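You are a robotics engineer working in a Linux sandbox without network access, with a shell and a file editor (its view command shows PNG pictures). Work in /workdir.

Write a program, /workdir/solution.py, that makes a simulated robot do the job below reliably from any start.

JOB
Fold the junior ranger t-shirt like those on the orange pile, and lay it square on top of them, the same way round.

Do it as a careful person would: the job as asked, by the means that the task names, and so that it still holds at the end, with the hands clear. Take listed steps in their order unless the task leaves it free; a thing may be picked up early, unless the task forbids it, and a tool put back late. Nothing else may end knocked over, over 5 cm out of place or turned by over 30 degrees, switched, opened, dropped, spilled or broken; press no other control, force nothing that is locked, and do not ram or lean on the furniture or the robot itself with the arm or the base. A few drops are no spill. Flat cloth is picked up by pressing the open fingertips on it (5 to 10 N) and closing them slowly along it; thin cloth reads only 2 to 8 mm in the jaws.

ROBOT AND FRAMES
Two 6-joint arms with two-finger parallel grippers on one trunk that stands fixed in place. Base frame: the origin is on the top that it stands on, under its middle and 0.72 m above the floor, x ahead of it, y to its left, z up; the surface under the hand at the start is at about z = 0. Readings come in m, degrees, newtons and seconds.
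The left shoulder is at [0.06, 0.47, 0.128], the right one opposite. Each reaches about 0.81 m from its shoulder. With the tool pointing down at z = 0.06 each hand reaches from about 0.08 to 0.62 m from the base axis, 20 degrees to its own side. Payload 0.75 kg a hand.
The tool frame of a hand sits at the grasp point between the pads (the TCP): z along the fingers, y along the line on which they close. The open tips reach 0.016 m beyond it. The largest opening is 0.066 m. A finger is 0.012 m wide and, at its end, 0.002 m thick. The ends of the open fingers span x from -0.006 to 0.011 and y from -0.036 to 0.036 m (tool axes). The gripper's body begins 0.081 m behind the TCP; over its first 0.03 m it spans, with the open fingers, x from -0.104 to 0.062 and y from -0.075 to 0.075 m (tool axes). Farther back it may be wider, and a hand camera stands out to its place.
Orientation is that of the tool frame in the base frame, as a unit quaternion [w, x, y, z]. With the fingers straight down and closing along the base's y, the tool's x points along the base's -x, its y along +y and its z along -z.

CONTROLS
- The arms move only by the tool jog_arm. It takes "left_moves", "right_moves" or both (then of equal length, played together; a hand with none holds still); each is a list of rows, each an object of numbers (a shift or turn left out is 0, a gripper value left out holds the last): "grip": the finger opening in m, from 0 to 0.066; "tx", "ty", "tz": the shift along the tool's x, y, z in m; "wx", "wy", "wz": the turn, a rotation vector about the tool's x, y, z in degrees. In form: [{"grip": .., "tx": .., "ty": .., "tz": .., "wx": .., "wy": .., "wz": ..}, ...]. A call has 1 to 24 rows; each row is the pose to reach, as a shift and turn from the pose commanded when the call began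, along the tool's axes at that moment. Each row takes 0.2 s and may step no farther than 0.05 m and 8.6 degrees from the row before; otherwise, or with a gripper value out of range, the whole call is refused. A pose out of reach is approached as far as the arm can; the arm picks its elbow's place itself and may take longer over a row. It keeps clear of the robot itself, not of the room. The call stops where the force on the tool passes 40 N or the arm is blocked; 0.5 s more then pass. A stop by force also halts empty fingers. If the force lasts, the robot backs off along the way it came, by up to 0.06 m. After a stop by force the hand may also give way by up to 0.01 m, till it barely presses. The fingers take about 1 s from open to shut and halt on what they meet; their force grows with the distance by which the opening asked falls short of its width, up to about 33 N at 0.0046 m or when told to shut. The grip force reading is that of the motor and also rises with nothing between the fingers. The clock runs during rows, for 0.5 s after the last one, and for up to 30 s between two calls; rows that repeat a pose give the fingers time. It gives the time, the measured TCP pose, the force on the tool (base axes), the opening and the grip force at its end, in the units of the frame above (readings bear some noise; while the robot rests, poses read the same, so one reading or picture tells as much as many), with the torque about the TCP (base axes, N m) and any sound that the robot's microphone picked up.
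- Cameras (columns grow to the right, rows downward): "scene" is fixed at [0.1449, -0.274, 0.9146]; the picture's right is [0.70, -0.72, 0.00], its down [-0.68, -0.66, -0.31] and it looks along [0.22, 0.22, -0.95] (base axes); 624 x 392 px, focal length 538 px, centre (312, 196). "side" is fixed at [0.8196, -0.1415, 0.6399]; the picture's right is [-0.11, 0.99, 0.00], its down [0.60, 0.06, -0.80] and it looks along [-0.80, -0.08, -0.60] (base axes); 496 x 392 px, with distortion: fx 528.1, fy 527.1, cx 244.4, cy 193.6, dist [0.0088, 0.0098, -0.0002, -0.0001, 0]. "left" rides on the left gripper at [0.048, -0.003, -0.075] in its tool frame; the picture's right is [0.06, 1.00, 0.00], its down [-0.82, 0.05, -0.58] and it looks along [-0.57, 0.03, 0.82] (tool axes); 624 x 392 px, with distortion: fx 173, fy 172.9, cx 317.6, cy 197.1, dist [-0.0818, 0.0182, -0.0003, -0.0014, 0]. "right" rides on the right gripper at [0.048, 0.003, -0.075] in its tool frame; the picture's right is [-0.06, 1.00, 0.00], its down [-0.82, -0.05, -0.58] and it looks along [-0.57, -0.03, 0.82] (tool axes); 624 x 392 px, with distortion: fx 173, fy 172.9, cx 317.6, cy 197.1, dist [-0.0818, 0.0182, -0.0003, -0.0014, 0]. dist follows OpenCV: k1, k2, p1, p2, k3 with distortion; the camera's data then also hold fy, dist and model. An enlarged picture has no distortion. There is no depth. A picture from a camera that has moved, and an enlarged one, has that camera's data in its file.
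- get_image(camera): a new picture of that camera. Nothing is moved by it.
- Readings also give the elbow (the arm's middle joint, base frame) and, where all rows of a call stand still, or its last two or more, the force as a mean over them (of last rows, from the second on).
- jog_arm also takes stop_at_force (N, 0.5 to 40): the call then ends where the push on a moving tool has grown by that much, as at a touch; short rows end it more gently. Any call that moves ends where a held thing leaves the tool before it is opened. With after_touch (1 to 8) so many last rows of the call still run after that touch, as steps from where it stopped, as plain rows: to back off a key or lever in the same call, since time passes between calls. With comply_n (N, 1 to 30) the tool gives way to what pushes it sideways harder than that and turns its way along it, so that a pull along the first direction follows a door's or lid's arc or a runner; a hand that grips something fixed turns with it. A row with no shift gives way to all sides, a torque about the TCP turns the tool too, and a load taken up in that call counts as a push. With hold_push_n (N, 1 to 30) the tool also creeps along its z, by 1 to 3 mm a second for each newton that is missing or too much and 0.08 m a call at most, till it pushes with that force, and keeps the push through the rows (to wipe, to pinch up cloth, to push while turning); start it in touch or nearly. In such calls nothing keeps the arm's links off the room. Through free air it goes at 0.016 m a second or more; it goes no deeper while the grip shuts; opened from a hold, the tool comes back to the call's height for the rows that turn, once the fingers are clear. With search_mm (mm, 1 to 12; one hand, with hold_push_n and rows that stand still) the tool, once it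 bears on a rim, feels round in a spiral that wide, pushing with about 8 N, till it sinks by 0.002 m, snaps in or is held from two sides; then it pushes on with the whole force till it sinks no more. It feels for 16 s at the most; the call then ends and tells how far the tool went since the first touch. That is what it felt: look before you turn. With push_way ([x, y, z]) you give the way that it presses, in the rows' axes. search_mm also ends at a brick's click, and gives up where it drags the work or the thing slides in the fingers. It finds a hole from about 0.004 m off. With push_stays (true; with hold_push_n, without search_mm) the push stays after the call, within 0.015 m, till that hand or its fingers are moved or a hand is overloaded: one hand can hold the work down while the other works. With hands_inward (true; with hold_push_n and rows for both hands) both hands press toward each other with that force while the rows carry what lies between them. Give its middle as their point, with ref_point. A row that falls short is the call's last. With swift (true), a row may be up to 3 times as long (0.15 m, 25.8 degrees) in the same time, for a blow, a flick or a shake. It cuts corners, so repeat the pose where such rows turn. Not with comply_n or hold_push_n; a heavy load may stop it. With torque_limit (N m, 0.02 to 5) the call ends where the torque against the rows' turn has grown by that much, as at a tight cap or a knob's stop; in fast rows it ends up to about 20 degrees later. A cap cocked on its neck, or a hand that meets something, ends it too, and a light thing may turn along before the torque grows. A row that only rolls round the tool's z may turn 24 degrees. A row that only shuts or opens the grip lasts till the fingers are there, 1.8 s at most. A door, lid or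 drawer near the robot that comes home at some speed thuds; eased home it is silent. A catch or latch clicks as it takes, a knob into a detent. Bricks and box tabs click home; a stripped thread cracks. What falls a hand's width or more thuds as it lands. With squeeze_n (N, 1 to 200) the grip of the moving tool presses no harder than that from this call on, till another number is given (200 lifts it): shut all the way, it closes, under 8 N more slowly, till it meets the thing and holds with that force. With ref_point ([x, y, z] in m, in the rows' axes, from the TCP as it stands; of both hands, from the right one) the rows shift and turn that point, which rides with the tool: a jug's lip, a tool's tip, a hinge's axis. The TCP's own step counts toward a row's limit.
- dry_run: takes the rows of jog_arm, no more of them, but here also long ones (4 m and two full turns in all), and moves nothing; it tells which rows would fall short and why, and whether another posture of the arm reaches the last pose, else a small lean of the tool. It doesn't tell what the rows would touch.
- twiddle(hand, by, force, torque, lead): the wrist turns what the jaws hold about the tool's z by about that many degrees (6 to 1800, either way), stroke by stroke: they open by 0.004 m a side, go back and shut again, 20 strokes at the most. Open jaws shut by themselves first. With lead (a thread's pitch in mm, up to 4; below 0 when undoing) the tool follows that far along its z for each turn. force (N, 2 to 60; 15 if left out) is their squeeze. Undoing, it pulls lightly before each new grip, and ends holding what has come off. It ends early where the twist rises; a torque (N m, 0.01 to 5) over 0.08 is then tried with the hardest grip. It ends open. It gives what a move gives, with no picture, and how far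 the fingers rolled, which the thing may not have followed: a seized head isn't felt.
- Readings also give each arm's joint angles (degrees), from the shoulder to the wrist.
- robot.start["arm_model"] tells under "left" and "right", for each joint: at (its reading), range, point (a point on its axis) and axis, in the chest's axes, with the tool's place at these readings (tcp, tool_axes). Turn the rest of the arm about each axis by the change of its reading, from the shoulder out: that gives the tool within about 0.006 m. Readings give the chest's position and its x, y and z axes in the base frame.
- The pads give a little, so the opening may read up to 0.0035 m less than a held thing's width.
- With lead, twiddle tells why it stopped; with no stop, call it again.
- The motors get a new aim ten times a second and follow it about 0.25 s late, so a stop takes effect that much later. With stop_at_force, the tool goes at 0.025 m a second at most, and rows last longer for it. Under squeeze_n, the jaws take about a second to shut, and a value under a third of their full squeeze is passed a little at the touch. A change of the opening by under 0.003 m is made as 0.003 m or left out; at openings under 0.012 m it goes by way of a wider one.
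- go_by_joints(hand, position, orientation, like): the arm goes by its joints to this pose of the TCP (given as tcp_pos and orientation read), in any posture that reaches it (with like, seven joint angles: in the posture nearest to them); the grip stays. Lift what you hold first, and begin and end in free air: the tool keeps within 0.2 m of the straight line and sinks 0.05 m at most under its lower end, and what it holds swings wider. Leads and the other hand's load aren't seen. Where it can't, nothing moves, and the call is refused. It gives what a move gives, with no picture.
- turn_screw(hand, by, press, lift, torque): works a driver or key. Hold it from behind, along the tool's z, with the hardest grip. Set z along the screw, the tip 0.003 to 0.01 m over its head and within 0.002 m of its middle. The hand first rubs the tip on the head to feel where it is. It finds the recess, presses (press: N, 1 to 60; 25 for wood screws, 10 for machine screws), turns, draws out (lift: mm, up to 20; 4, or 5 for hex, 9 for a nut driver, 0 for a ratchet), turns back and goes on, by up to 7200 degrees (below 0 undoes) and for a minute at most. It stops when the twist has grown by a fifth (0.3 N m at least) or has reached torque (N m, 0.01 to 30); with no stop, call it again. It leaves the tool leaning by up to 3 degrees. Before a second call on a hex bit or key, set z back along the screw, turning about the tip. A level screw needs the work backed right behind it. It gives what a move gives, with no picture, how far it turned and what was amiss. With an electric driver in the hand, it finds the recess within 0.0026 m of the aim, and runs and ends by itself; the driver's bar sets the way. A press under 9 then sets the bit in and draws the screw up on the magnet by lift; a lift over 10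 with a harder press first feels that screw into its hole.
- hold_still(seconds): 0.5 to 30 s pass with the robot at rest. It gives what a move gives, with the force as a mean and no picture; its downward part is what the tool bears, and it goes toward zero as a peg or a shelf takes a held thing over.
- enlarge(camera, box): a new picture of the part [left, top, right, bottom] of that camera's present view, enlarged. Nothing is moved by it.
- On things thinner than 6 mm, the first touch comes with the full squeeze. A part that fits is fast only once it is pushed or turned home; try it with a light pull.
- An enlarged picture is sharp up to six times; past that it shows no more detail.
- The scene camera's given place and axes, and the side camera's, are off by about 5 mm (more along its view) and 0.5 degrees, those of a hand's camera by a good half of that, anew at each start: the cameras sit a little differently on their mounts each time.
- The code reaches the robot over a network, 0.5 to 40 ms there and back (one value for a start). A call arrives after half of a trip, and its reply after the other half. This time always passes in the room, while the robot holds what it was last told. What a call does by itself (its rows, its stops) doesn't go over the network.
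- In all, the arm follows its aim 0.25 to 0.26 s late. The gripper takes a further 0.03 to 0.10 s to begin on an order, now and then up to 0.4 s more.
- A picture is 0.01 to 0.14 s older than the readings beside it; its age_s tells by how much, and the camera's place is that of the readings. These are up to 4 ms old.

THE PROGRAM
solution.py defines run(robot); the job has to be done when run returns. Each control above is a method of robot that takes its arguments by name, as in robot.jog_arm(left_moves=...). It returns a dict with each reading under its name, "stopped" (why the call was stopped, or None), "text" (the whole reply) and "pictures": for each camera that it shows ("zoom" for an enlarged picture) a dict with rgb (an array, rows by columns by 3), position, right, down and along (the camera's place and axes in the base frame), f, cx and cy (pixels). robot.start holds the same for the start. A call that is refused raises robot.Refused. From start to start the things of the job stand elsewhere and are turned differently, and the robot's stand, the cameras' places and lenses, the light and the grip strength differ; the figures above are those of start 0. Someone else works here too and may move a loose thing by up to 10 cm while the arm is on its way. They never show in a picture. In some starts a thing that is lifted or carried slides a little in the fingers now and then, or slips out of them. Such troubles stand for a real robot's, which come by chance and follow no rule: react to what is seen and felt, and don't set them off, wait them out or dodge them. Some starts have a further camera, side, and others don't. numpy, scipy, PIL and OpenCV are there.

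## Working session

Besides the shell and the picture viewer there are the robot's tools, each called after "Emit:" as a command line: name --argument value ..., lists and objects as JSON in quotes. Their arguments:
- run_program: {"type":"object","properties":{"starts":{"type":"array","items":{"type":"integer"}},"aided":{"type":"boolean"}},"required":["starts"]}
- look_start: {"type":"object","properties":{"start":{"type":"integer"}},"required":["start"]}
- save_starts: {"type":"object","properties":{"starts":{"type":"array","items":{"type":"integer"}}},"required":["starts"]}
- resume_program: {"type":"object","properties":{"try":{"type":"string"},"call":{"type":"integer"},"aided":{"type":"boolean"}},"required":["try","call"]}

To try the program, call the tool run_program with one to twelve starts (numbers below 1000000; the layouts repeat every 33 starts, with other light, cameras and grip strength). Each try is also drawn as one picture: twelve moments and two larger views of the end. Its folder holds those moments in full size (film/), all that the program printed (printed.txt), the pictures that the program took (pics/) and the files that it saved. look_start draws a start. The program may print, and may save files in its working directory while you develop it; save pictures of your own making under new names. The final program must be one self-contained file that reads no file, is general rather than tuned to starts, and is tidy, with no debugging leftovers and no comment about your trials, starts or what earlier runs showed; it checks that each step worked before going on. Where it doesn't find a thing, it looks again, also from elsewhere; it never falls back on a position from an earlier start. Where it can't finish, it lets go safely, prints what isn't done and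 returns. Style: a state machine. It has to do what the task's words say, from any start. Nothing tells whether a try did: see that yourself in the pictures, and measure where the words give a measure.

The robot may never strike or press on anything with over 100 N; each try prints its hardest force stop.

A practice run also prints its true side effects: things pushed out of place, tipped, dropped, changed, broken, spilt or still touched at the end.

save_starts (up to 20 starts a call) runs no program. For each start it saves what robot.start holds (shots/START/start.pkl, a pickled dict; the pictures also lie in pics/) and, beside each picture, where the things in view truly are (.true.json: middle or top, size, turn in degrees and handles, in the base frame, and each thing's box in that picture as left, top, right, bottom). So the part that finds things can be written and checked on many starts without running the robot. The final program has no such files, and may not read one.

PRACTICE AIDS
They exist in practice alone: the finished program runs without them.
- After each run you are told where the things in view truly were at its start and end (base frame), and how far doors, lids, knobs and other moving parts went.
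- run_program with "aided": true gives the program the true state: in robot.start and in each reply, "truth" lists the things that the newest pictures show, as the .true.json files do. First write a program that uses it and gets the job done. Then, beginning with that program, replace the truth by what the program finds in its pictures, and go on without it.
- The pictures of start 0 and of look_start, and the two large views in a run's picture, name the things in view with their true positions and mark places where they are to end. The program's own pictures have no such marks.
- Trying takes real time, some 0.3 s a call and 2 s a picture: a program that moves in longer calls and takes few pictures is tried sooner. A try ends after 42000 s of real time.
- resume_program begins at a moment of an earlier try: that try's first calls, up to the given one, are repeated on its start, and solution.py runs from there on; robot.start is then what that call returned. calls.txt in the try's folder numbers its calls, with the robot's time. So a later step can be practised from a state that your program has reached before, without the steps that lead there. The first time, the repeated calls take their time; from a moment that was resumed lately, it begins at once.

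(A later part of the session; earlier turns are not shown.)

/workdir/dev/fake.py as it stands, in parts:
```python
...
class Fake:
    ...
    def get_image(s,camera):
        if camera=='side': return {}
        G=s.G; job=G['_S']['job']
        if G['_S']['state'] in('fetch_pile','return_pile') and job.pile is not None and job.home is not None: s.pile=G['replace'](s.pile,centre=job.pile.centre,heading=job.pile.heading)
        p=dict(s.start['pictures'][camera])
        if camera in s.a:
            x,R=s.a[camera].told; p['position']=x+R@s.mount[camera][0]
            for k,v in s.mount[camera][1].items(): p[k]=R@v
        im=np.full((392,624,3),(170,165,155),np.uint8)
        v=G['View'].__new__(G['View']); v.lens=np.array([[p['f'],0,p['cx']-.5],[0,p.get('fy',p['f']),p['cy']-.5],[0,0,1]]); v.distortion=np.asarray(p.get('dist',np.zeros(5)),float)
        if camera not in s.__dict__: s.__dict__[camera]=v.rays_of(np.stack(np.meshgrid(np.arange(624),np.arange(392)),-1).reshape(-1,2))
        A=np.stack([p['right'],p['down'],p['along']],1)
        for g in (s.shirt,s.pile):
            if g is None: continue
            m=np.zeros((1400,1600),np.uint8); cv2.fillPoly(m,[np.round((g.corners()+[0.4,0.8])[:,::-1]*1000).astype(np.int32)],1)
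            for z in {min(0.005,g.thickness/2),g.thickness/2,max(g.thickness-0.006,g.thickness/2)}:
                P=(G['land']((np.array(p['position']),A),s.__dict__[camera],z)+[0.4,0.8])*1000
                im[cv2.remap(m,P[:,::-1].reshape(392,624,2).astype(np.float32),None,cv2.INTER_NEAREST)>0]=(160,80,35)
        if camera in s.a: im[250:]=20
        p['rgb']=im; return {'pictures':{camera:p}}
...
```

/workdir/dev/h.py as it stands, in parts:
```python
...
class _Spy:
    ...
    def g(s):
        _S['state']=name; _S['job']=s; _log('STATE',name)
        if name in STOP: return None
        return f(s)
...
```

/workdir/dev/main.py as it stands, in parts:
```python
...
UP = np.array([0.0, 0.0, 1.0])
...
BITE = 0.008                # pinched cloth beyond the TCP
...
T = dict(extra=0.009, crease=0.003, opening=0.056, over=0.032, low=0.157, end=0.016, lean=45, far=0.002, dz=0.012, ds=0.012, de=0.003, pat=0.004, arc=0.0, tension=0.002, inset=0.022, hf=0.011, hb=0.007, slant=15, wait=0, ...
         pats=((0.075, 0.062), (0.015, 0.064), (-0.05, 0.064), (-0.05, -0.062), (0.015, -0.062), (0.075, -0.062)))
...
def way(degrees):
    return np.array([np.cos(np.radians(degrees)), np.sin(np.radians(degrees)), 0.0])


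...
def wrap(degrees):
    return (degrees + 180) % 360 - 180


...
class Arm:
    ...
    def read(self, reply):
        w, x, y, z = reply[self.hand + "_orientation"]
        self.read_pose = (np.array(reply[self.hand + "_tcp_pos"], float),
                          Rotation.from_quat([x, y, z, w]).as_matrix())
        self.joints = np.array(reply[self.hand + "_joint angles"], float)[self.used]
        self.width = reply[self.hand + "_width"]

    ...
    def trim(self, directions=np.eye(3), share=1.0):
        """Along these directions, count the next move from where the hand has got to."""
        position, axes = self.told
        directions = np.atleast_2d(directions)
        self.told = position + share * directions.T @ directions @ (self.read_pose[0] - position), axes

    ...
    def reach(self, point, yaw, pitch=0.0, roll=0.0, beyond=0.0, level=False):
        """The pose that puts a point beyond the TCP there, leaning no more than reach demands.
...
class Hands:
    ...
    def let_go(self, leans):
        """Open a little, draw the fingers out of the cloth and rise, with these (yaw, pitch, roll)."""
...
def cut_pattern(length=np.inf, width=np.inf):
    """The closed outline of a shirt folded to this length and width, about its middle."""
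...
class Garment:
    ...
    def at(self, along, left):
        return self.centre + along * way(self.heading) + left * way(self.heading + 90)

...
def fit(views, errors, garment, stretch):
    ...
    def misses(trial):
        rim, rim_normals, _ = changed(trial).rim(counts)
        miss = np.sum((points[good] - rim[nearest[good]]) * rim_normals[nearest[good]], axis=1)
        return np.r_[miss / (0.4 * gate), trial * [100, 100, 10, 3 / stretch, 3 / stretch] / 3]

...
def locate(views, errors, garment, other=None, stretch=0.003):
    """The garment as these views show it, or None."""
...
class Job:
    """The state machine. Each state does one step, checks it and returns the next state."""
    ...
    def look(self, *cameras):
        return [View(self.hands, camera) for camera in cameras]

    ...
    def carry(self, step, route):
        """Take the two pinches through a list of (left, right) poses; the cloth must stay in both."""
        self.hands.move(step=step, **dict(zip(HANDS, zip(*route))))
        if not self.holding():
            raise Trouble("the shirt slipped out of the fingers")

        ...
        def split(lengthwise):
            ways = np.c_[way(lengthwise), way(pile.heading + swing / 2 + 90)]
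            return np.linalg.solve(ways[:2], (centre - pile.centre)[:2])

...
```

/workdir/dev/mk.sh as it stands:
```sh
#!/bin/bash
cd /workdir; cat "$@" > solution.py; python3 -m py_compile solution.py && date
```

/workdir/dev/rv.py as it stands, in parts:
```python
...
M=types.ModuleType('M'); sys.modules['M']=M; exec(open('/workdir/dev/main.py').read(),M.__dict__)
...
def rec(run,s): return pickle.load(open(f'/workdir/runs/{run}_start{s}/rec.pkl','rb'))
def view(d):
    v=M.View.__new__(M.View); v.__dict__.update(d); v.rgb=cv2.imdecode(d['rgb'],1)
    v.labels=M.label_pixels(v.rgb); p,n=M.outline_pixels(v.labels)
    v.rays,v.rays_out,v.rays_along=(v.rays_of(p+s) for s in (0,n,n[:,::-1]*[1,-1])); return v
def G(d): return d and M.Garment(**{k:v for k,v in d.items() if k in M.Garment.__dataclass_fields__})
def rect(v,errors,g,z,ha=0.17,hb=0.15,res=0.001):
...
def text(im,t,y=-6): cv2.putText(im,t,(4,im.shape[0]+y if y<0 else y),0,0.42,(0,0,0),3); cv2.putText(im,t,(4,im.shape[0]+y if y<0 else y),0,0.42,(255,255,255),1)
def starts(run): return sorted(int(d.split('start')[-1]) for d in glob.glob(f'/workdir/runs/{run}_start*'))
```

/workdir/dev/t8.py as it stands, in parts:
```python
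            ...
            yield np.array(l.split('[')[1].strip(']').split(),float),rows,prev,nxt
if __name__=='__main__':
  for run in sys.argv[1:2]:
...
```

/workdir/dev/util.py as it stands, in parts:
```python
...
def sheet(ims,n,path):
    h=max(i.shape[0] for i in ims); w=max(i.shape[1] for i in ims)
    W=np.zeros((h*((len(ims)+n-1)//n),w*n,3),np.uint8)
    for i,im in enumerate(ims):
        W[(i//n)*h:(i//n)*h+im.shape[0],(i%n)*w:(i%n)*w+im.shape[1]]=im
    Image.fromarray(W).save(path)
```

View /tmp/a.png

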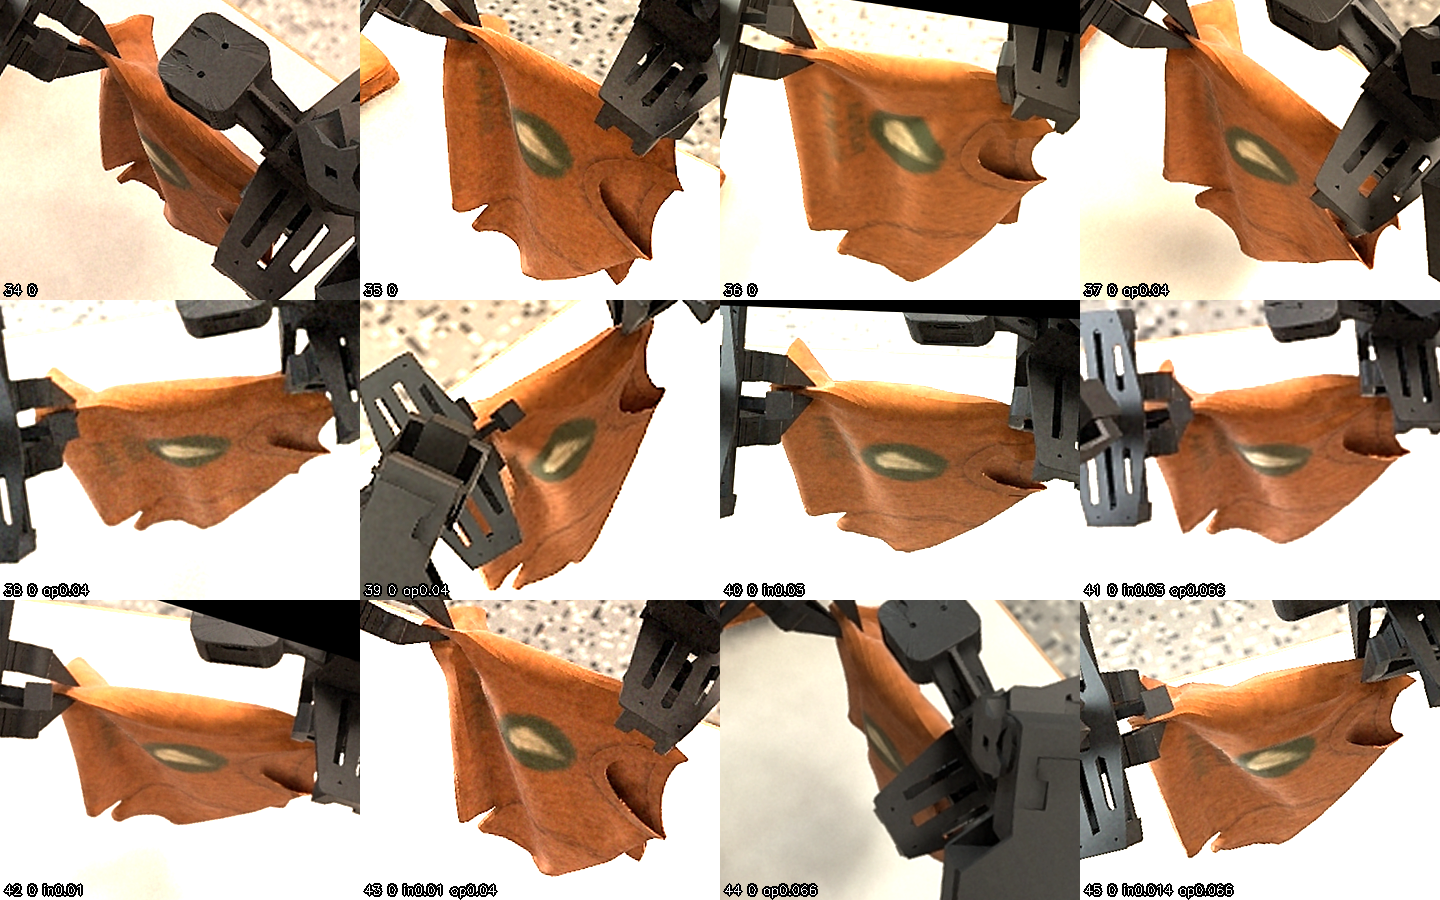

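```bash
cd /workdir/dev && cat > v.py <<'E'
SNAP=(); STOP=('tidy','return_pile')
VAR={1:dict(),2:dict(),7:dict(),8:dict(opening=.066),5:dict(opening=.066),6:dict(opening=.066),
     10:dict(),9:dict(inset=.012),12:dict(inset=.012),3:dict(inset=.012,opening=.066),11:dict(opening=.066,inset=.012),4:dict(opening=.046)}
PLAIN=[(-0.08,0.33,0,0),(0.02,0.245,5,0.5),(0.122,0.157,10,1)]
DRAG=[(-0.125,0.30,0,0),(-0.06,0.235,5,0.3),(0.03,0.19,10,0.6),(0.16,0.157,20,1)]
LOW=[(-0.15,0.28,0,0),(-0.09,0.19,5,0.3),(0.03,0.13,10,0.6),(0.19,0.11,25,1),(0.12,0.145,20,1)]
LAYS=[dict(path=PLAIN,ten=.008,pl=0),dict(path=PLAIN,ten=.022,pl=20),dict(path=LOW,ten=.014,pl=20),dict(path=DRAG,ten=.014,pl=20)]
def stack(s):
    _S['state']='stack'
    pile,shirt,hold=s.pile,s.shirt,s.holds[0]; span=np.linalg.norm(hold-s.holds[1]); edge=pile.width/2
    inset=(shirt.at(shirt.length/2,0)-hold)@way(shirt.heading); K=dict(ten=.008,pl=0)
    def grips(point,height,yaw,lean,ds=0.,dz=0.,w=1):
        P=point+height*UP; ten=w*K['ten']+(1-w)*.008
        return (s.left.reach(P+ten/2*way(yaw)+ds*way(yaw+90)+dz*UP,yaw,-12+w*K['pl'],lean,beyond=BITE),s.right.reach(P-(span+ten/2)*way(yaw),yaw,15,lean,beyond=BITE))
    def laying(left,height,lean,k=0,de=0,w=1):
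        return grips(pile.at(pile.length/2+T['far']-inset,left),pile.thickness+height,pile.heading,lean,k*T['ds']+de,k*T['dz'],w)
    hang=pile.thickness+0.365
    lifted=hold+0.07*way(shirt.heading+90)+0.04*way(shirt.heading)
    s.carry(0.035,[grips(hold+p*(lifted-hold),h,shirt.heading,0) for p,h in ((0.5,0.15),(0.9,0.28),(1,hang-0.01))])
    above=pile.at(pile.length/2-inset,-edge-0.015)
    s.carry(0.035,[grips(lifted+p*(above-lifted),hang,shirt.heading+p*wrap(pile.heading-shirt.heading),0) for p in (0.25,0.5,0.75,1)])
    for n,K in enumerate(LAYS):
        path=K['path']
        s.carry(0.03,[laying(path[0][0]-0.015,0.365,0)]*3)
        s.look('left')
        s.carry(0.025,[laying(*p) for p in path[:2]])
        s.left.trim(UP); s.right.trim(UP)
        s.carry(0.025,[laying(*p) for p in path[2:]])
        s.carry(0.022,[laying(0.065,0.145,20,0.7),laying(0.03,0.125,30,0.3),laying(-0.003,0.093,45)])
        s.left.trim(); s.right.trim(); end=-edge+T['end']
        s.carry(0.015,[laying(end+0.036,0.055,45,w=.7),laying(end+0.015,0.04,45,0,T['de'],w=.3),laying(end,0.03,45,0,T['de'],w=0)])
        s.look('scene','side')
        if n<len(LAYS)-1: s.carry(0.035,[laying(-0.03,0.10,30),laying(0.0,0.2,10),laying(-0.03,0.365,0)])
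    s.hands.let_go({"left":(pile.heading,-12,35),"right":(pile.heading,15,35)})
    s.shirt,s.stacked,s.before=None,True,pile
    return s.inspect
Job.stack=stack
E
sed -i "s/if camera=='side': return {}/if camera=='side': camera='scene'; return {'pictures':{'side':s.get_image('scene')['pictures']['scene']}}/" fake.py
./mk.sh dev/main.py dev/ids.py dev/v.py dev/h.py && python3 fake.py 2 3 2>&1 | cut -c1-150 | head -20
```

```text
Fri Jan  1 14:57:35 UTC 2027
2 t 180 last tidy pushes 3 jump 28
    measure_pile 9.0 left [0.411 0.078 0.162] [  48.   36.   48.    1.   95. -109.] miss 0.000 jump 28 low 0.241
3 t 153 last tidy pushes 1 jump 27
    measure_pile 9.0 left [0.411 0.078 0.162] [  48.   36.   48.    1.   95. -109.] miss 0.000 jump 27 low 0.241
```

Emit:
run_program --starts '[34,35,36,37,38,39,40,41,42,43,44,45]' --aided true

```text
start 34: the program ran to its end; ended at 146 s after 98 calls; force stops 0; side effects: ranger pile was pushed out of place; picture: runs/017_start34/film.png
truly, at the start (base frame, m): orange t-shirt middle [0.264, -0.101, 0.002], its own corners (two of the hem, then the upper outer ends) [[0.525, -0.216, 0.002], [0.456, 0.11, 0.002], [0.099, 0.122, 0.003], [0.204, -0.372, 0.003]], the middle of its top edge [0.066, -0.143, 0.002], 100% lying open; folded orange t-shirt middle [0.283, 0.332, 0.031], turned 112.0 degrees; folded orange t-shirt middle [0.286, 0.329, 0.01], turned 110.0 degrees
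truly, at the end (base frame, m): orange t-shirt middle [0.273, -0.13, 0.007], its own corners (two of the hem, then the upper outer ends) [[0.445, -0.234, 0.002], [0.12, -0.233, 0.016], [0.084, -0.12, 0.001], [0.445, -0.169, 0.002]], the middle of its top edge [0.262, -0.239, 0.007], 53% lying open; folded orange t-shirt middle [0.254, 0.112, 0.031], turned 105.0 degrees; folded orange t-shirt middle [0.256, 0.111, 0.01], turned 103.0 degrees
FAIL take_side Trouble('take_side failed again and again')

start 35: the program ran to its end; ended at 195 s after 128 calls; force stops 0; side effects: ranger pile was pushed out of place; picture: runs/017_start35/film.png
truly, at the start (base frame, m): orange t-shirt middle [0.264, -0.101, 0.002], its own corners (two of the hem, then the upper outer ends) [[0.525, -0.216, 0.002], [0.456, 0.11, 0.002], [0.099, 0.122, 0.003], [0.204, -0.372, 0.003]], the middle of its top edge [0.066, -0.143, 0.002], 100% lying open; folded orange t-shirt middle [0.348, 0.357, 0.031], turned 79.0 degrees; folded orange t-shirt middle [0.35, 0.357, 0.01], turned 76.0 degrees
truly, at the end (base frame, m): orange t-shirt middle [0.257, 0.127, 0.052], its own corners (two of the hem, then the upper outer ends) [[0.166, 0.082, 0.043], [0.16, 0.154, 0.043], [0.231, 0.097, 0.043], [0.219, 0.163, 0.05]], the middle of its top edge [0.145, 0.1, 0.044], 30% lying open; folded orange t-shirt middle [0.252, 0.117, 0.031], turned 104.0 degrees; folded orange t-shirt middle [0.251, 0.116, 0.01], turned 104.0 degrees

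start 36: the program ran to its end; ended at 174 s after 110 calls; force stops 0; side effects: ranger pile was pushed out of place; picture: runs/017_start36/film.png
truly, at the start (base frame, m): orange t-shirt middle [0.264, -0.101, 0.002], its own corners (two of the hem, then the upper outer ends) [[0.525, -0.216, 0.002], [0.456, 0.11, 0.002], [0.099, 0.122, 0.003], [0.204, -0.372, 0.003]], the middle of its top edge [0.066, -0.143, 0.002], 100% lying open; folded orange t-shirt middle [0.28, 0.242, 0.031], turned 78.0 degrees; folded orange t-shirt middle [0.282, 0.241, 0.01], turned 75.0 degrees
truly, at the end (base frame, m): orange t-shirt middle [0.292, 0.141, 0.054], its own corners (two of the hem, then the upper outer ends) [[0.214, 0.127, 0.043], [0.262, 0.185, 0.047], [0.248, 0.113, 0.043], [0.258, 0.173, 0.051]], the middle of its top edge [0.173, 0.088, 0.043], 32% lying open; folded orange t-shirt middle [0.279, 0.12, 0.031], turned 104.0 degrees; folded orange t-shirt middle [0.277, 0.118, 0.01], turned 103.0 degrees

start 37: the program ran to its end; ended at 201 s after 128 calls; force stops 0; side effects: ranger pile was pushed out of place; picture: runs/017_start37/film.png
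truly, at the start (base frame, m): orange t-shirt middle [0.264, -0.101, 0.002], its own corners (two of the hem, then the upper outer ends) [[0.525, -0.216, 0.002], [0.456, 0.11, 0.002], [0.099, 0.122, 0.003], [0.204, -0.372, 0.003]], the middle of its top edge [0.066, -0.143, 0.002], 100% lying open; folded orange t-shirt middle [0.335, 0.336, 0.031], turned 100.0 degrees; folded orange t-shirt middle [0.335, 0.326, 0.01], turned 98.0 degrees
truly, at the end (base frame, m): orange t-shirt middle [0.26, 0.116, 0.053], its own corners (two of the hem, then the upper outer ends) [[0.176, 0.068, 0.043], [0.192, 0.114, 0.046], [0.234, 0.061, 0.043], [0.211, 0.153, 0.054]], the middle of its top edge [0.143, 0.083, 0.042], 29% lying open; folded orange t-shirt middle [0.255, 0.102, 0.031], turned 105.0 degrees; folded orange t-shirt middle [0.256, 0.101, 0.01], turned 104.0 degrees

start 38: the program ran to its end; ended at 199 s after 124 calls; force stops 0; side effects: ranger pile was pushed out of place; picture: runs/017_start38/film.png
truly, at the start (base frame, m): orange t-shirt middle [0.264, -0.101, 0.002], its own corners (two of the hem, then the upper outer ends) [[0.525, -0.216, 0.002], [0.456, 0.11, 0.002], [0.099, 0.122, 0.003], [0.204, -0.372, 0.003]], the middle of its top edge [0.066, -0.143, 0.002], 100% lying open; folded orange t-shirt middle [0.327, 0.264, 0.031], turned 117.0 degrees; folded orange t-shirt middle [0.33, 0.265, 0.01], turned 115.0 degrees
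truly, at the end (base frame, m): orange t-shirt middle [0.259, 0.122, 0.052], its own corners (two of the hem, then the upper outer ends) [[0.169, 0.073, 0.043], [0.167, 0.162, 0.043], [0.242, 0.107, 0.043], [0.21, 0.148, 0.046]], the middle of its top edge [0.149, 0.095, 0.043], 31% lying open; folded orange t-shirt middle [0.247, 0.112, 0.031], turned 103.0 degrees; folded orange t-shirt middle [0.252, 0.111, 0.01], turned 103.0 degrees

start 39: the program ran to its end; ended at 183 s after 120 calls; force stops 0; side effects: ranger pile was pushed out of place; picture: runs/017_start39/film.png
truly, at the start (base frame, m): orange t-shirt middle [0.264, -0.101, 0.002], its own corners (two of the hem, then the upper outer ends) [[0.525, -0.216, 0.002], [0.456, 0.11, 0.002], [0.099, 0.122, 0.003], [0.204, -0.372, 0.003]], the middle of its top edge [0.066, -0.143, 0.002], 100% lying open; folded orange t-shirt middle [0.347, 0.326, 0.031], turned 80.0 degrees; folded orange t-shirt middle [0.349, 0.327, 0.01], turned 78.0 degrees
truly, at the end (base frame, m): orange t-shirt middle [0.287, 0.123, 0.052], its own corners (two of the hem, then the upper outer ends) [[0.207, 0.082, 0.043], [0.17, 0.165, 0.041], [0.237, 0.09, 0.043], [0.268, 0.159, 0.048]], the middle of its top edge [0.18, 0.09, 0.044], 30% lying open; folded orange t-shirt middle [0.287, 0.118, 0.031], turned 103.0 degrees; folded orange t-shirt middle [0.285, 0.115, 0.01], turned 103.0 degrees

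start 40: the program ran to its end; ended at 169 s after 112 calls; force stops 0; side effects: ranger pile was pushed out of place; ranger tee is still touched; picture: runs/017_start40/film.png
truly, at the start (base frame, m): orange t-shirt middle [0.264, -0.101, 0.002], its own corners (two of the hem, then the upper outer ends) [[0.525, -0.216, 0.002], [0.456, 0.11, 0.002], [0.099, 0.122, 0.003], [0.204, -0.372, 0.003]], the middle of its top edge [0.066, -0.143, 0.002], 100% lying open; folded orange t-shirt middle [0.349, 0.336, 0.031], turned 86.0 degrees; folded orange t-shirt middle [0.351, 0.336, 0.01], turned 83.0 degrees
truly, at the end (base frame, m): orange t-shirt middle [0.272, 0.136, 0.08], its own corners (two of the hem, then the upper outer ends) [[0.172, 0.081, 0.088], [0.192, 0.148, 0.043], [0.258, 0.094, 0.043], [0.226, 0.143, 0.048]], the middle of its top edge [0.158, 0.114, 0.105], 23% lying open; folded orange t-shirt middle [0.264, 0.117, 0.031], turned 103.0 degrees; folded orange t-shirt middle [0.262, 0.114, 0.01], turned 103.0 degrees
FAIL stack Trouble('a hand fell short of its goal')

start 41: the program ran to its end; ended at 191 s after 121 calls; force stops 0; side effects: ranger pile was pushed out of place; picture: runs/017_start41/film.png
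truly, at the start (base frame, m): orange t-shirt middle [0.264, -0.101, 0.002], its own corners (two of the hem, then the upper outer ends) [[0.525, -0.216, 0.002], [0.456, 0.11, 0.002], [0.099, 0.122, 0.003], [0.204, -0.372, 0.003]], the middle of its top edge [0.066, -0.143, 0.002], 100% lying open; folded orange t-shirt middle [0.36, 0.339, 0.031], turned 79.0 degrees; folded orange t-shirt middle [0.362, 0.34, 0.01], turned 77.0 degrees
truly, at the end (base frame, m): orange t-shirt middle [0.292, 0.126, 0.053], its own corners (two of the hem, then the upper outer ends) [[0.193, 0.091, 0.043], [0.206, 0.142, 0.043], [0.272, 0.093, 0.043], [0.251, 0.151, 0.051]], the middle of its top edge [0.181, 0.095, 0.051], 29% lying open; folded orange t-shirt middle [0.279, 0.118, 0.031], turned 104.0 degrees; folded orange t-shirt middle [0.277, 0.116, 0.01], turned 104.0 degrees

start 42: the program ran to its end; ended at 199 s after 125 calls; force stops 0; side effects: ranger pile was pushed out of place; picture: runs/017_start42/film.png
truly, at the start (base frame, m): orange t-shirt middle [0.264, -0.101, 0.002], its own corners (two of the hem, then the upper outer ends) [[0.525, -0.216, 0.002], [0.456, 0.11, 0.002], [0.099, 0.122, 0.003], [0.204, -0.372, 0.003]], the middle of its top edge [0.066, -0.143, 0.002], 100% lying open; folded orange t-shirt middle [0.361, 0.287, 0.031], turned 110.0 degrees; folded orange t-shirt middle [0.363, 0.282, 0.01], turned 107.0 degrees
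truly, at the end (base frame, m): orange t-shirt middle [0.266, 0.124, 0.054], its own corners (two of the hem, then the upper outer ends) [[0.166, 0.07, 0.043], [0.188, 0.129, 0.043], [0.248, 0.083, 0.043], [0.224, 0.16, 0.051]], the middle of its top edge [0.155, 0.094, 0.051], 28% lying open; folded orange t-shirt middle [0.255, 0.111, 0.031], turned 103.0 degrees; folded orange t-shirt middle [0.253, 0.108, 0.01], turned 102.0 degrees

start 43: the program ran to its end; ended at 188 s after 120 calls; force stops 0; side effects: ranger pile was pushed out of place; picture: runs/017_start43/film.png
truly, at the start (base frame, m): orange t-shirt middle [0.264, -0.101, 0.002], its own corners (two of the hem, then the upper outer ends) [[0.525, -0.216, 0.002], [0.456, 0.11, 0.002], [0.099, 0.122, 0.003], [0.204, -0.372, 0.003]], the middle of its top edge [0.066, -0.143, 0.002], 100% lying open; folded orange t-shirt middle [0.271, 0.313, 0.031], turned 111.0 degrees; folded orange t-shirt middle [0.273, 0.308, 0.01], turned 108.0 degrees
truly, at the end (base frame, m): orange t-shirt middle [0.266, 0.126, 0.052], its own corners (two of the hem, then the upper outer ends) [[0.175, 0.088, 0.043], [0.191, 0.146, 0.043], [0.244, 0.089, 0.043], [0.224, 0.153, 0.05]], the middle of its top edge [0.149, 0.104, 0.043], 30% lying open; folded orange t-shirt middle [0.251, 0.111, 0.031], turned 102.0 degrees; folded orange t-shirt middle [0.254, 0.11, 0.01], turned 101.0 degrees

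start 44: the program ran to its end; ended at 191 s after 119 calls; force stops 0; side effects: ranger pile was pushed out of place; picture: runs/017_start44/film.png
truly, at the start (base frame, m): orange t-shirt middle [0.264, -0.101, 0.002], its own corners (two of the hem, then the upper outer ends) [[0.525, -0.216, 0.002], [0.456, 0.11, 0.002], [0.099, 0.122, 0.003], [0.204, -0.372, 0.003]], the middle of its top edge [0.066, -0.143, 0.002], 100% lying open; folded orange t-shirt middle [0.285, 0.318, 0.031], turned 77.0 degrees; folded orange t-shirt middle [0.286, 0.317, 0.01], turned 74.0 degrees
truly, at the end (base frame, m): orange t-shirt middle [0.258, 0.128, 0.054], its own corners (two of the hem, then the upper outer ends) [[0.166, 0.075, 0.043], [0.171, 0.149, 0.043], [0.243, 0.101, 0.043], [0.215, 0.156, 0.056]], the middle of its top edge [0.149, 0.092, 0.05], 30% lying open; folded orange t-shirt middle [0.25, 0.113, 0.031], turned 105.0 degrees; folded orange t-shirt middle [0.248, 0.112, 0.01], turned 104.0 degrees

start 45: the program ran to its end; ended at 195 s after 128 calls; force stops 0; side effects: ranger pile was pushed out of place; picture: runs/017_start45/film.png
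truly, at the start (base frame, m): orange t-shirt middle [0.264, -0.101, 0.002], its own corners (two of the hem, then the upper outer ends) [[0.525, -0.216, 0.002], [0.456, 0.11, 0.002], [0.099, 0.122, 0.003], [0.204, -0.372, 0.003]], the middle of its top edge [0.066, -0.143, 0.002], 100% lying open; folded orange t-shirt middle [0.335, 0.38, 0.031], turned 92.0 degrees; folded orange t-shirt middle [0.336, 0.377, 0.01], turned 89.0 degrees
truly, at the end (base frame, m): orange t-shirt middle [0.274, 0.121, 0.053], its own corners (two of the hem, then the upper outer ends) [[0.179, 0.082, 0.043], [0.184, 0.133, 0.043], [0.253, 0.081, 0.043], [0.226, 0.152, 0.051]], the middle of its top edge [0.162, 0.1, 0.047], 29% lying open; folded orange t-shirt middle [0.26, 0.112, 0.031], turned 101.0 degrees; folded orange t-shirt middle [0.259, 0.109, 0.01], turned 101.0 degrees
```

```bash
cd /workdir/dev && cat > w7.py <<'E'
from rv import *
run=sys.argv[1]
for s in starts(run):
    R=rec(run,s); V=[d for d in R['views'] if d['state']=='stack' and d['camera']=='scene']
    l=[l for l in R['loc'] if l['state']=='take_side' and l['garment']['thickness']>.015]
    if not V: continue
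    P=sorted([t for t in R['views'][l[-1]['ids'][-1]]['truth'] if 'size' in t],key=lambda t:-t['centre'][2]); h=P[0]['yaw']-90; B=np.c_[M.way(h),M.way(h+90)]; f=lambda p:np.round((np.array(p)-P[0]['centre'])@B*1000).astype(int)
    o=f'{s} '
    for d in V:
        t=[t for t in d['truth'] if 'size' not in t][0]; o+=f'| {t["lies_open"]:.2f} z{t["centre"][2]*1000:.0f} n{f(t["neck"])[1]:3d} FL{f(t["corners"][0])} NL{f(t["corners"][1])[1]} '
    print(' '.join(o.split()),' '.join(f'{k[:2]}{v}' for k,v in R['var'].items()))
E
python3 w7.py 017; python3 res3.py 017 >/dev/null; grep -E "take_side|LOC" ../runs/017_start34/log.txt | tail -22 | cut -c1-170; tail -32 ../runs/017_start40/log.txt | grep -E "^\[|ODD" | tail -4 | cut -c1-330
```

```text
35 | 0.27 z56 n 4 FL[100 88] NL103 | 0.26 z56 n 8 FL[103 76] NL108 | 0.29 z53 n 10 FL[115 104] NL108 | 0.28 z55 n 8 FL[115 91] NL113 
36 | 0.30 z56 n-10 FL[101 112] NL90 | 0.31 z57 n-12 FL[110 110] NL103 | 0.32 z53 n -8 FL[107 122] NL107 | 0.30 z57 n -9 FL[110 103] NL97 in0.012 op0.066
37 | 0.27 z58 n 5 FL[110 80] NL95 | 0.26 z57 n 7 FL[117 63] NL105 | 0.27 z57 n 10 FL[119 81] NL105 | 0.28 z56 n 8 FL[111 93] NL107 op0.046
38 | 0.27 z56 n 3 FL[124 91] NL93 | 0.27 z58 n 3 FL[114 74] NL110 | 0.31 z48 n 3 FL[117 126] NL107 | 0.29 z55 n 3 FL[123 98] NL111 op0.066
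39 | 0.26 z58 n -6 FL[97 67] NL103 | 0.26 z57 n -3 FL[105 61] NL106 | 0.28 z56 n -3 FL[101 86] NL107 | 0.28 z56 n -4 FL[98 97] NL109 op0.066
40 | 0.26 z57 n -3 FL[112 73] NL95 | 0.26 z57 n -1 FL[110 66] NL108 | 0.27 z56 n 2 FL[126 94] NL109 
41 | 0.25 z58 n -8 FL[85 78] NL82 | 0.25 z58 n -5 FL[115 49] NL95 | 0.27 z56 n -2 FL[116 78] NL105 | 0.27 z56 n -1 FL[115 87] NL104 op0.066
42 | 0.23 z61 n -4 FL[73 77] NL94 | 0.24 z59 n -2 FL[78 88] NL105 | 0.26 z57 n -1 FL[117 91] NL98 | 0.26 z57 n -1 FL[117 81] NL105 in0.012
43 | 0.25 z59 n 10 FL[94 92] NL99 | 0.26 z57 n 10 FL[111 70] NL110 | 0.27 z56 n 15 FL[129 86] NL114 | 0.28 z54 n 11 FL[128 89] NL110 
44 | 0.27 z58 n -3 FL[111 97] NL96 | 0.26 z59 n -1 FL[101 83] NL108 | 0.29 z54 n -4 FL[111 111] NL110 | 0.27 z58 n 1 FL[117 93] NL107 op0.066 in0.012
45 | 0.25 z59 n -1 FL[96 69] NL89 | 0.24 z58 n 2 FL[117 37] NL100 | 0.27 z55 n 5 FL[117 78] NL105 | 0.27 z55 n 5 FL[120 83] NL105 in0.012
  LOC [23, 24] c[0.256 0.111] h13.9 L0.220 W0.170 t0.042 sup0.97 sh0.76 0.1s [([0.254, 0.112], 105.0), ([0.256, 0.111], 103.0)]
  LOC [23] c[ 0.285 -0.145] h89.8 L0.235 W0.305 t0.010 sup0.57 sh0.64 0.1s [([0.273, -0.13], None)]
[ 757 114] take_side  | l [0.372 0.017 0.229] e[-3  3  9] F[-10  14  -6] w66.0 d1
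[ 760 117] take_side  | l [ 0.374 -0.009  0.142] e[ 1  1 12] F[ 1 -2  4] w66.0 d1 | r [ 0.371 -0.256  0.129] e[-1 -3 -1] F[-8 -4 -1] w66.0 d-2
  LOC [25, 26, 27] c[ 0.261 -0.145] h87.9 L0.236 W0.292 t0.010 sup0.63 sh0.47 0.1s [([0.273, -0.13], None)]
STATE take_side
[ 766 123] take_side  | l [0.298 0.503 0.302] e[-2  3  2] F[-4 -2 -6] w66.0 d1 | r [ 0.328 -0.519  0.214] e[-2  1 -6] F[ 0  0 -6] w66.0 d-2
[ 769 125] take_side  | l [0.259 0.096 0.336] e[-1  4  6] F[ -7  10 -10] w66.0 d1
  LOC [28, 29] c[0.255 0.111] h13.8 L0.220 W0.171 t0.042 sup0.98 sh0.76 0.1s [([0.254, 0.112], 105.0), ([0.256, 0.111], 103.0)]
  LOC [28] c[ 0.285 -0.145] h89.8 L0.236 W0.305 t0.010 sup0.57 sh0.64 0.1s [([0.273, -0.13], None)]
[ 772 128] take_side  | l [0.372 0.017 0.228] e[-3  3  8] F[-10  14  -6] w66.0 d1
[ 774 132] take_side  | l [ 0.375 -0.008  0.144] e[ 1  2 14] F[ 1 -2  4] w66.0 d1 | r [ 0.368 -0.256  0.129] e[-4 -3 -1] F[-8 -3 -2] w66.0 d-2
  LOC [30, 31, 32] c[ 0.261 -0.145] h87.8 L0.236 W0.292 t0.010 sup0.64 sh0.47 0.1s [([0.273, -0.13], None)]
STATE take_side
[ 781 137] take_side  | l [0.296 0.501 0.303] e[-4  1  3] F[-5 -3 -6] w66.0 d1 | r [ 0.328 -0.519  0.215] e[-2  1 -5] F[-1  1 -5] w66.0 d-2
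[ 784 140] take_side  | l [0.258 0.095 0.338] e[-2  3  8] F[ -6  10 -10] w66.0 d1
  LOC [33, 34] c[0.255 0.111] h13.7 L0.220 W0.171 t0.042 sup0.98 sh0.76 0.1s [([0.254, 0.112], 105.0), ([0.256, 0.111], 103.0)]
  LOC [33] c[ 0.285 -0.145] h89.9 L0.236 W0.305 t0.010 sup0.58 sh0.63 0.1s [([0.273, -0.13], None)]
[ 788 143] take_side  | l [0.373 0.018 0.228] e[-2  3  8] F[-8 12 -5] w66.0 d1
[ 790 146] take_side  | l [ 0.374 -0.008  0.142] e[ 0  1 12] F[ 3 -3  3] w66.0 d1 | r [ 0.371 -0.257  0.129] e[-2 -4 -1] F[-8 -3 -1] w66.0 d-2
  LOC [35, 36, 37] c[ 0.26  -0.145] h88.0 L0.236 W0.291 t0.010 sup0.65 sh0.48 0.1s [([0.273, -0.13], None)]
<run_path>.Trouble: take_side failed again and again
[2229 165] stack  | l [0.344 0.126 0.139] e[ 0 -1 -3] F[-9 14 -3] w5.6 d-5 | r [0.18  0.086 0.123] e[ -2  -2 -17] F[ 5 15 -2] w5.6 d1
[2291 168] stack  | l [0.361 0.068 0.079] e[3 2 0] F[-12  16  -1] w5.6 d-5 | r [0.197 0.028 0.084] e[-2  3  5] F[ 3 12 -3] w5.6 d1
[2326 169] stack  | l [0.353 0.094 0.13 ] e[   4  -14 -284] F[ 10 -18   1] w5.6 d-5 | r [0.189 0.063 0.16 ] e[   2    0 -252] F[ -1 -11  -4] w5.6 d1
   ODD ['left hand out of reach, approached as far as the arm can: row 3 (row 3: the arm would meet the other arm; short by 0.009 m and 2.0 degrees)']
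```

View /tmp/a.png

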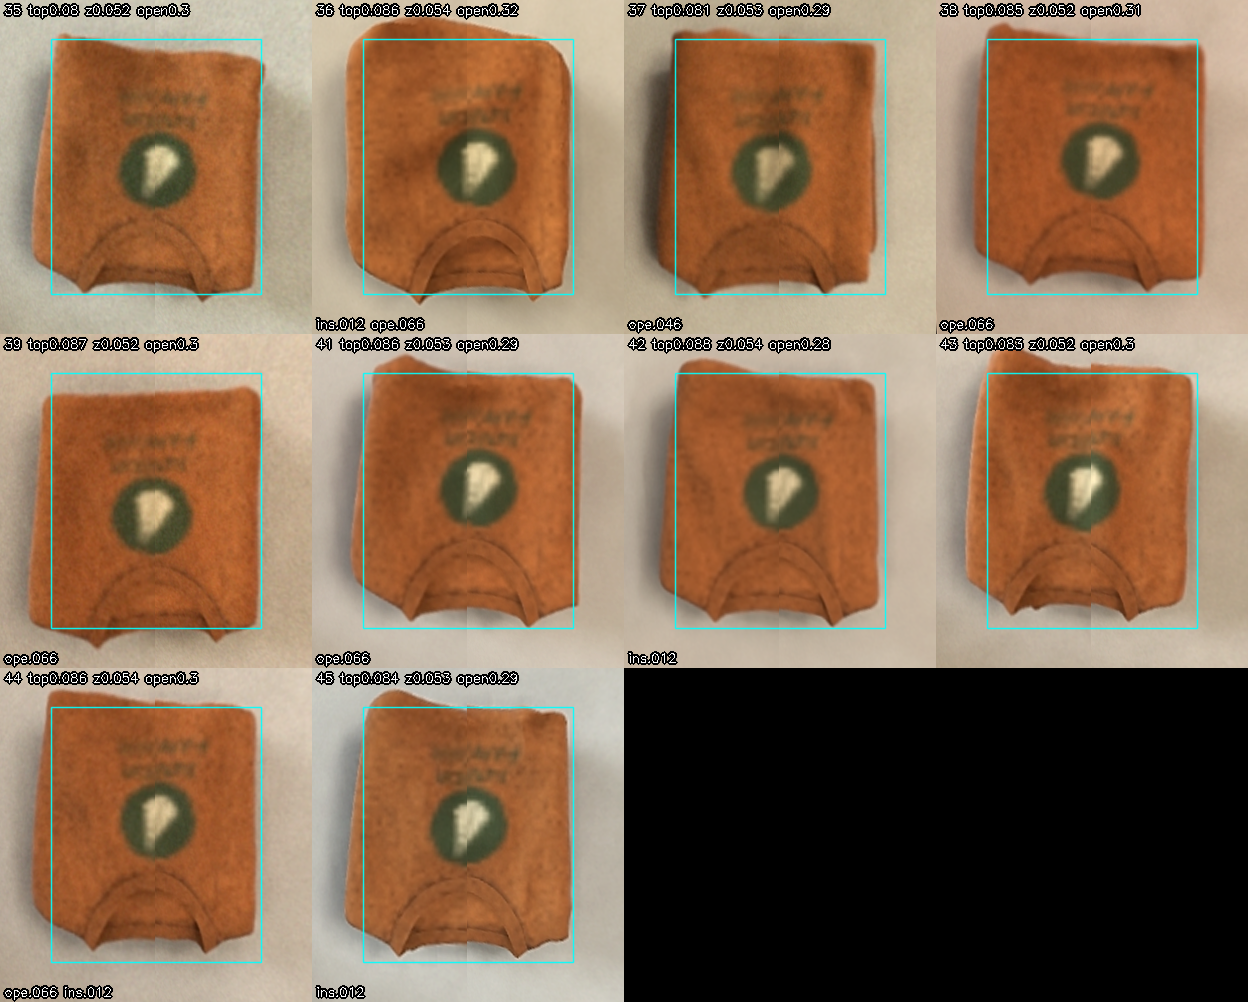

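```bash
cd /workdir/dev && cat > w8.py <<'E'
"""halved shirts"""
from rv import *
import os
if os.path.exists('/tmp/a.png'): os.remove('/tmp/a.png')
ims=[]; run=sys.argv[1]
for s in list(map(int,sys.argv[2:])) or starts(run):
    R=rec(run,s); D=[d for d in R['views'] if d['state']=='halve' and d['camera']=='scene']
    if not D: continue
    d=D[-1]; l=[l for l in R['loc'] if l['state']=='halve'][-1]; g=G(l['found'])
    im,to=rect(view(d),l['errors'],g,0.008,0.15,0.28,0.0015)
    cv2.polylines(im,[to(g.shape)],True,(0,255,255),1,cv2.LINE_AA); t=[t for t in d['truth'] or [] if 'size' not in t]
    o=f'{s} W{g.width:.3f} L{g.length:.3f} sup{g.support:.2f}'
    if t:
        B=np.c_[M.way(g.heading),M.way(g.heading+90)]; f=lambda p:np.round((np.array(p)-g.centre)@B*1000).astype(int)
        for p in t[0]['own_corners']+[t[0]['neck']]: cv2.circle(im,tuple(to(f(p)[None]/1000)[0]),3,(0,0,255),-1)
        o+=f' top{t[0]["top_z"]}'
    text(im,o); text(im,' '.join(f'{k[:3]}{v}' for k,v in (R['var'] or {}).items()),12); ims.append(im)
sheet(ims,4,'/tmp/a.png')
E
python3 w8.py 017
```

```text
(no output)
```

View /tmp/a.png

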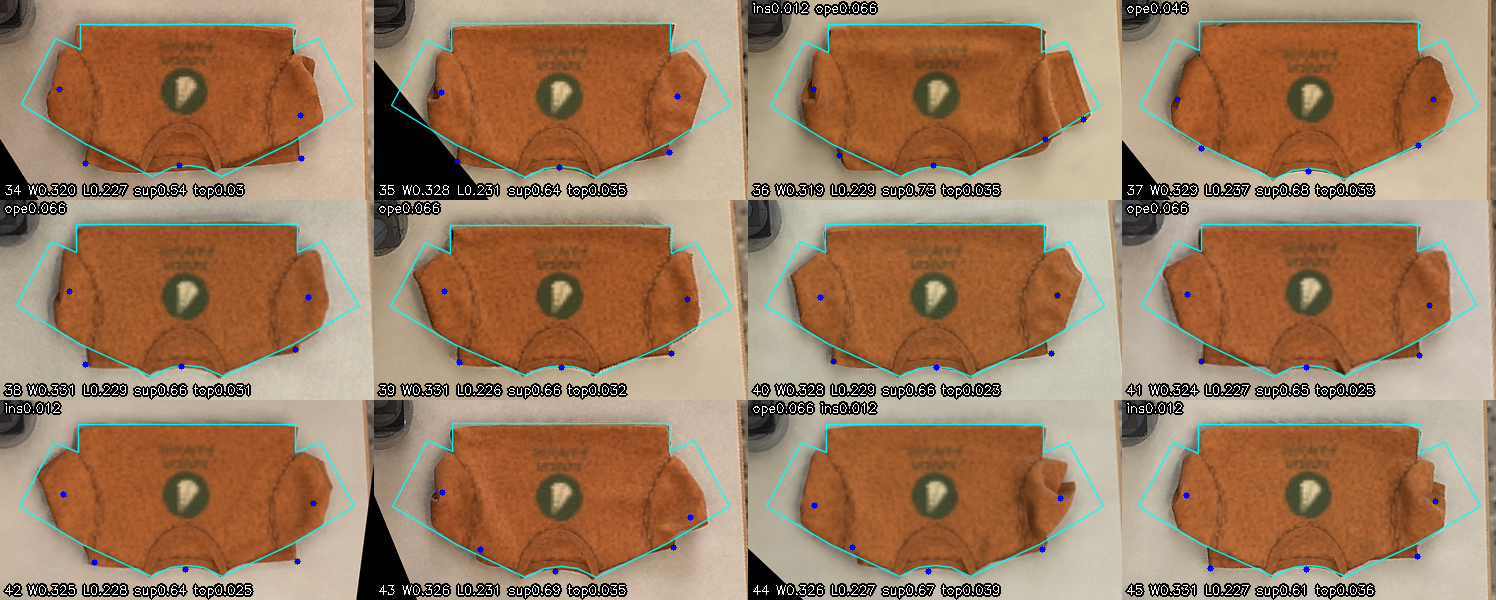

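```bash
cd /workdir/dev && python3 - <<'E'
s=open('main.py').read()
s=s.replace("trial * [100, 100, 10, 3 / stretch, 3 / stretch] / 3]","trial * np.r_[33, 33, 3, np.ones(2) / stretch]]")
open('main.py','w').write(s)
E
cat > w9.py <<'E'
from rv import *
from multiprocessing import Pool
from dataclasses import replace
def close(half):
    half=half-[half[:,0].max()/2,0]; return np.r_[half,half[:0:-1]*[1,-1]][::-1]
def pats(L):
    a=M.cut_pattern(L)
    b=close(np.array([(0.016,0),(0.013,0.025),(0,0.054),(0.048,0.16),(0.07,0.2),(0.15,0.212),(0.185,0.19),(0.19,0.166),(L,0.166)]))
    c=close(np.array([(0.016,0),(0.013,0.025),(0,0.054),(0.018,0.094),(0.018,0.166),(0.051,0.166),(0.07,0.2),(0.15,0.212),(0.185,0.19),(0.19,0.166),(L,0.166)]))
    d=close(np.array([(0.016,0),(0.013,0.025),(0,0.054),(0.048,0.16),(0.051,0.166),(L,0.166)]))
    return a,b,c,d
def one(a):
    run,s=a
    try: R=rec(run,s)
    except Exception: return
    l=[l for l in R['loc'] if l['state']=='halve']; ts=[l for l in R['loc'] if l['state']=='take_side' and l['garment']['thickness']<.015]
    if not l or len(ts)<2: return
    l=l[-1]; g0=G(l['garment']); out=[]
    VV=[[view(R['views'][i]) for i in k['ids']] for k in (l,ts[0],ts[1])]
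    T=R['views'][ts[0]['ids'][0]]['truth']
    if not T: return
    neck=np.array([t for t in T if 'size' not in t][0]['neck'])
    for p in pats(g0.length):
        g=replace(g0,shape=p*[1,g0.width/0.332]); row=[]
        for k,V,st in zip((l,ts[0],ts[1]),VV,((0.03,0.003),0.003,0.003)):
            h=M.locate(V,k['errors'],g,G(k['other']),np.array(st))
            if h is None: row+=[np.nan]*4; continue
            g=h; row+=[(neck-g.centre)@M.way(g.heading+90)*1000,(g.at(g.length/2,0)-neck)@M.way(g.heading)*1000,g.heading,g.support]
        out.append(row)
    return out
if __name__=='__main__':
    cv2.setNumThreads(1)
    J=[(r,s) for r in ('012','013','015','016','017') for s in starts(r)]
    with Pool(4) as P: O=P.map(one,J)
    J=[j for j,o in zip(J,O) if o]; O=np.array([o for o in O if o]); print(O.shape)
    for k in range(O.shape[1]):
        X=O[:,k]; print(k,'nan',np.isnan(X).sum()//4,'lat mean',np.nanmean(X[:,0::4],0),'sd',np.nanstd(X[:,0::4],0),'max',np.nanmax(abs(X[:,0::4]),0),'len sd',np.nanstd(X[:,1::4],0),'sup min',np.nanmin(X[:,3::4],0),'shift',np.nanmax(abs(X[:,4]-X[:,8])).round(1))
    print([(j,o[:,8].round()) for j,o in zip(J,O) if abs(o[:,8]).max()>7])
E
python3 w9.py
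```

```text
(46, 4, 12)
0 nan 0 lat mean [3.561 3.496 6.547] sd [3.989 3.854 5.517] max [11.516 10.866 17.548] len sd [4.125 4.132 4.123] sup min [0.554 0.546 0.545] shift 10.9
1 nan 0 lat mean [4.942 4.739 3.51 ] sd [4.648 4.449 4.253] max [14.823 14.339 11.985] len sd [4.07  4.077 4.074] sup min [0.758 0.691 0.697] shift 5.6
2 nan 0 lat mean [6.915 6.463 4.86 ] sd [5.486 5.242 4.625] max [17.966 16.313 13.582] len sd [3.983 3.983 3.964] sup min [0.693 0.628 0.721] shift 6.7
3 nan 0 lat mean [ 0.337 -1.621  1.104] sd [8.066 7.949 8.586] max [25.031 19.615 22.375] len sd [4.078 4.083 4.11 ] sup min [0.578 0.559 0.569] shift 32.0
[(('012', 16), array([6., 9., 9., 5.])), (('012', 18), array([12.,  3.,  5.,  2.])), (('013', 42), array([  4.,   3.,   5., -12.])), (('013', 45), array([  6.,  -1.,   1., -15.])), (('013', 49), array([ 8.,  3.,  5., 18.])), (('015', 34), array([ 13.,  11.,  13., -13.])), (('015', 36), array([ 10.,   2.,   5., -11.])), (('015', 38), array([11.,  9., 10., -4.])), (('015', 40), array([ -1.,  -4.,  -3., -19.])), (('015', 42), array([  7.,   7.,   9., -10.])), (('015', 43), array([14., 12., 14., 12.])), (('015', 44), array([12., 11., 12., 10.])), (('015', 45), array([11.,  1.,  2., 12.])), (('016', 34), array([15.,  3.,  9.,  9.])), (('016', 36), array([14.,  5.,  9., -8.])), (('016', 38), array([ 9.,  8., 10., 22.])), (('016', 41), array([9., 2., 4., 5.])), (('016', 43), array([8., 6., 7., 6.])), (('016', 44), array([12., 10., 11.,  9.])), (('017', 34), array([14.,  3.,  5., 20.])), (('017', 35), array([ 7.,  5.,  5., -2.])), (('017', 36), array([ 9.,  7.,  8., -1.])), (('017', 38), array([18., 12., 13., -2.])), (('017', 43), array([16.,  7.,  8.,  4.])), (('017', 44), array([10., 10., 11.,  9.])), (('017', 45), array([13.,  4.,  5., -8.]))]
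```

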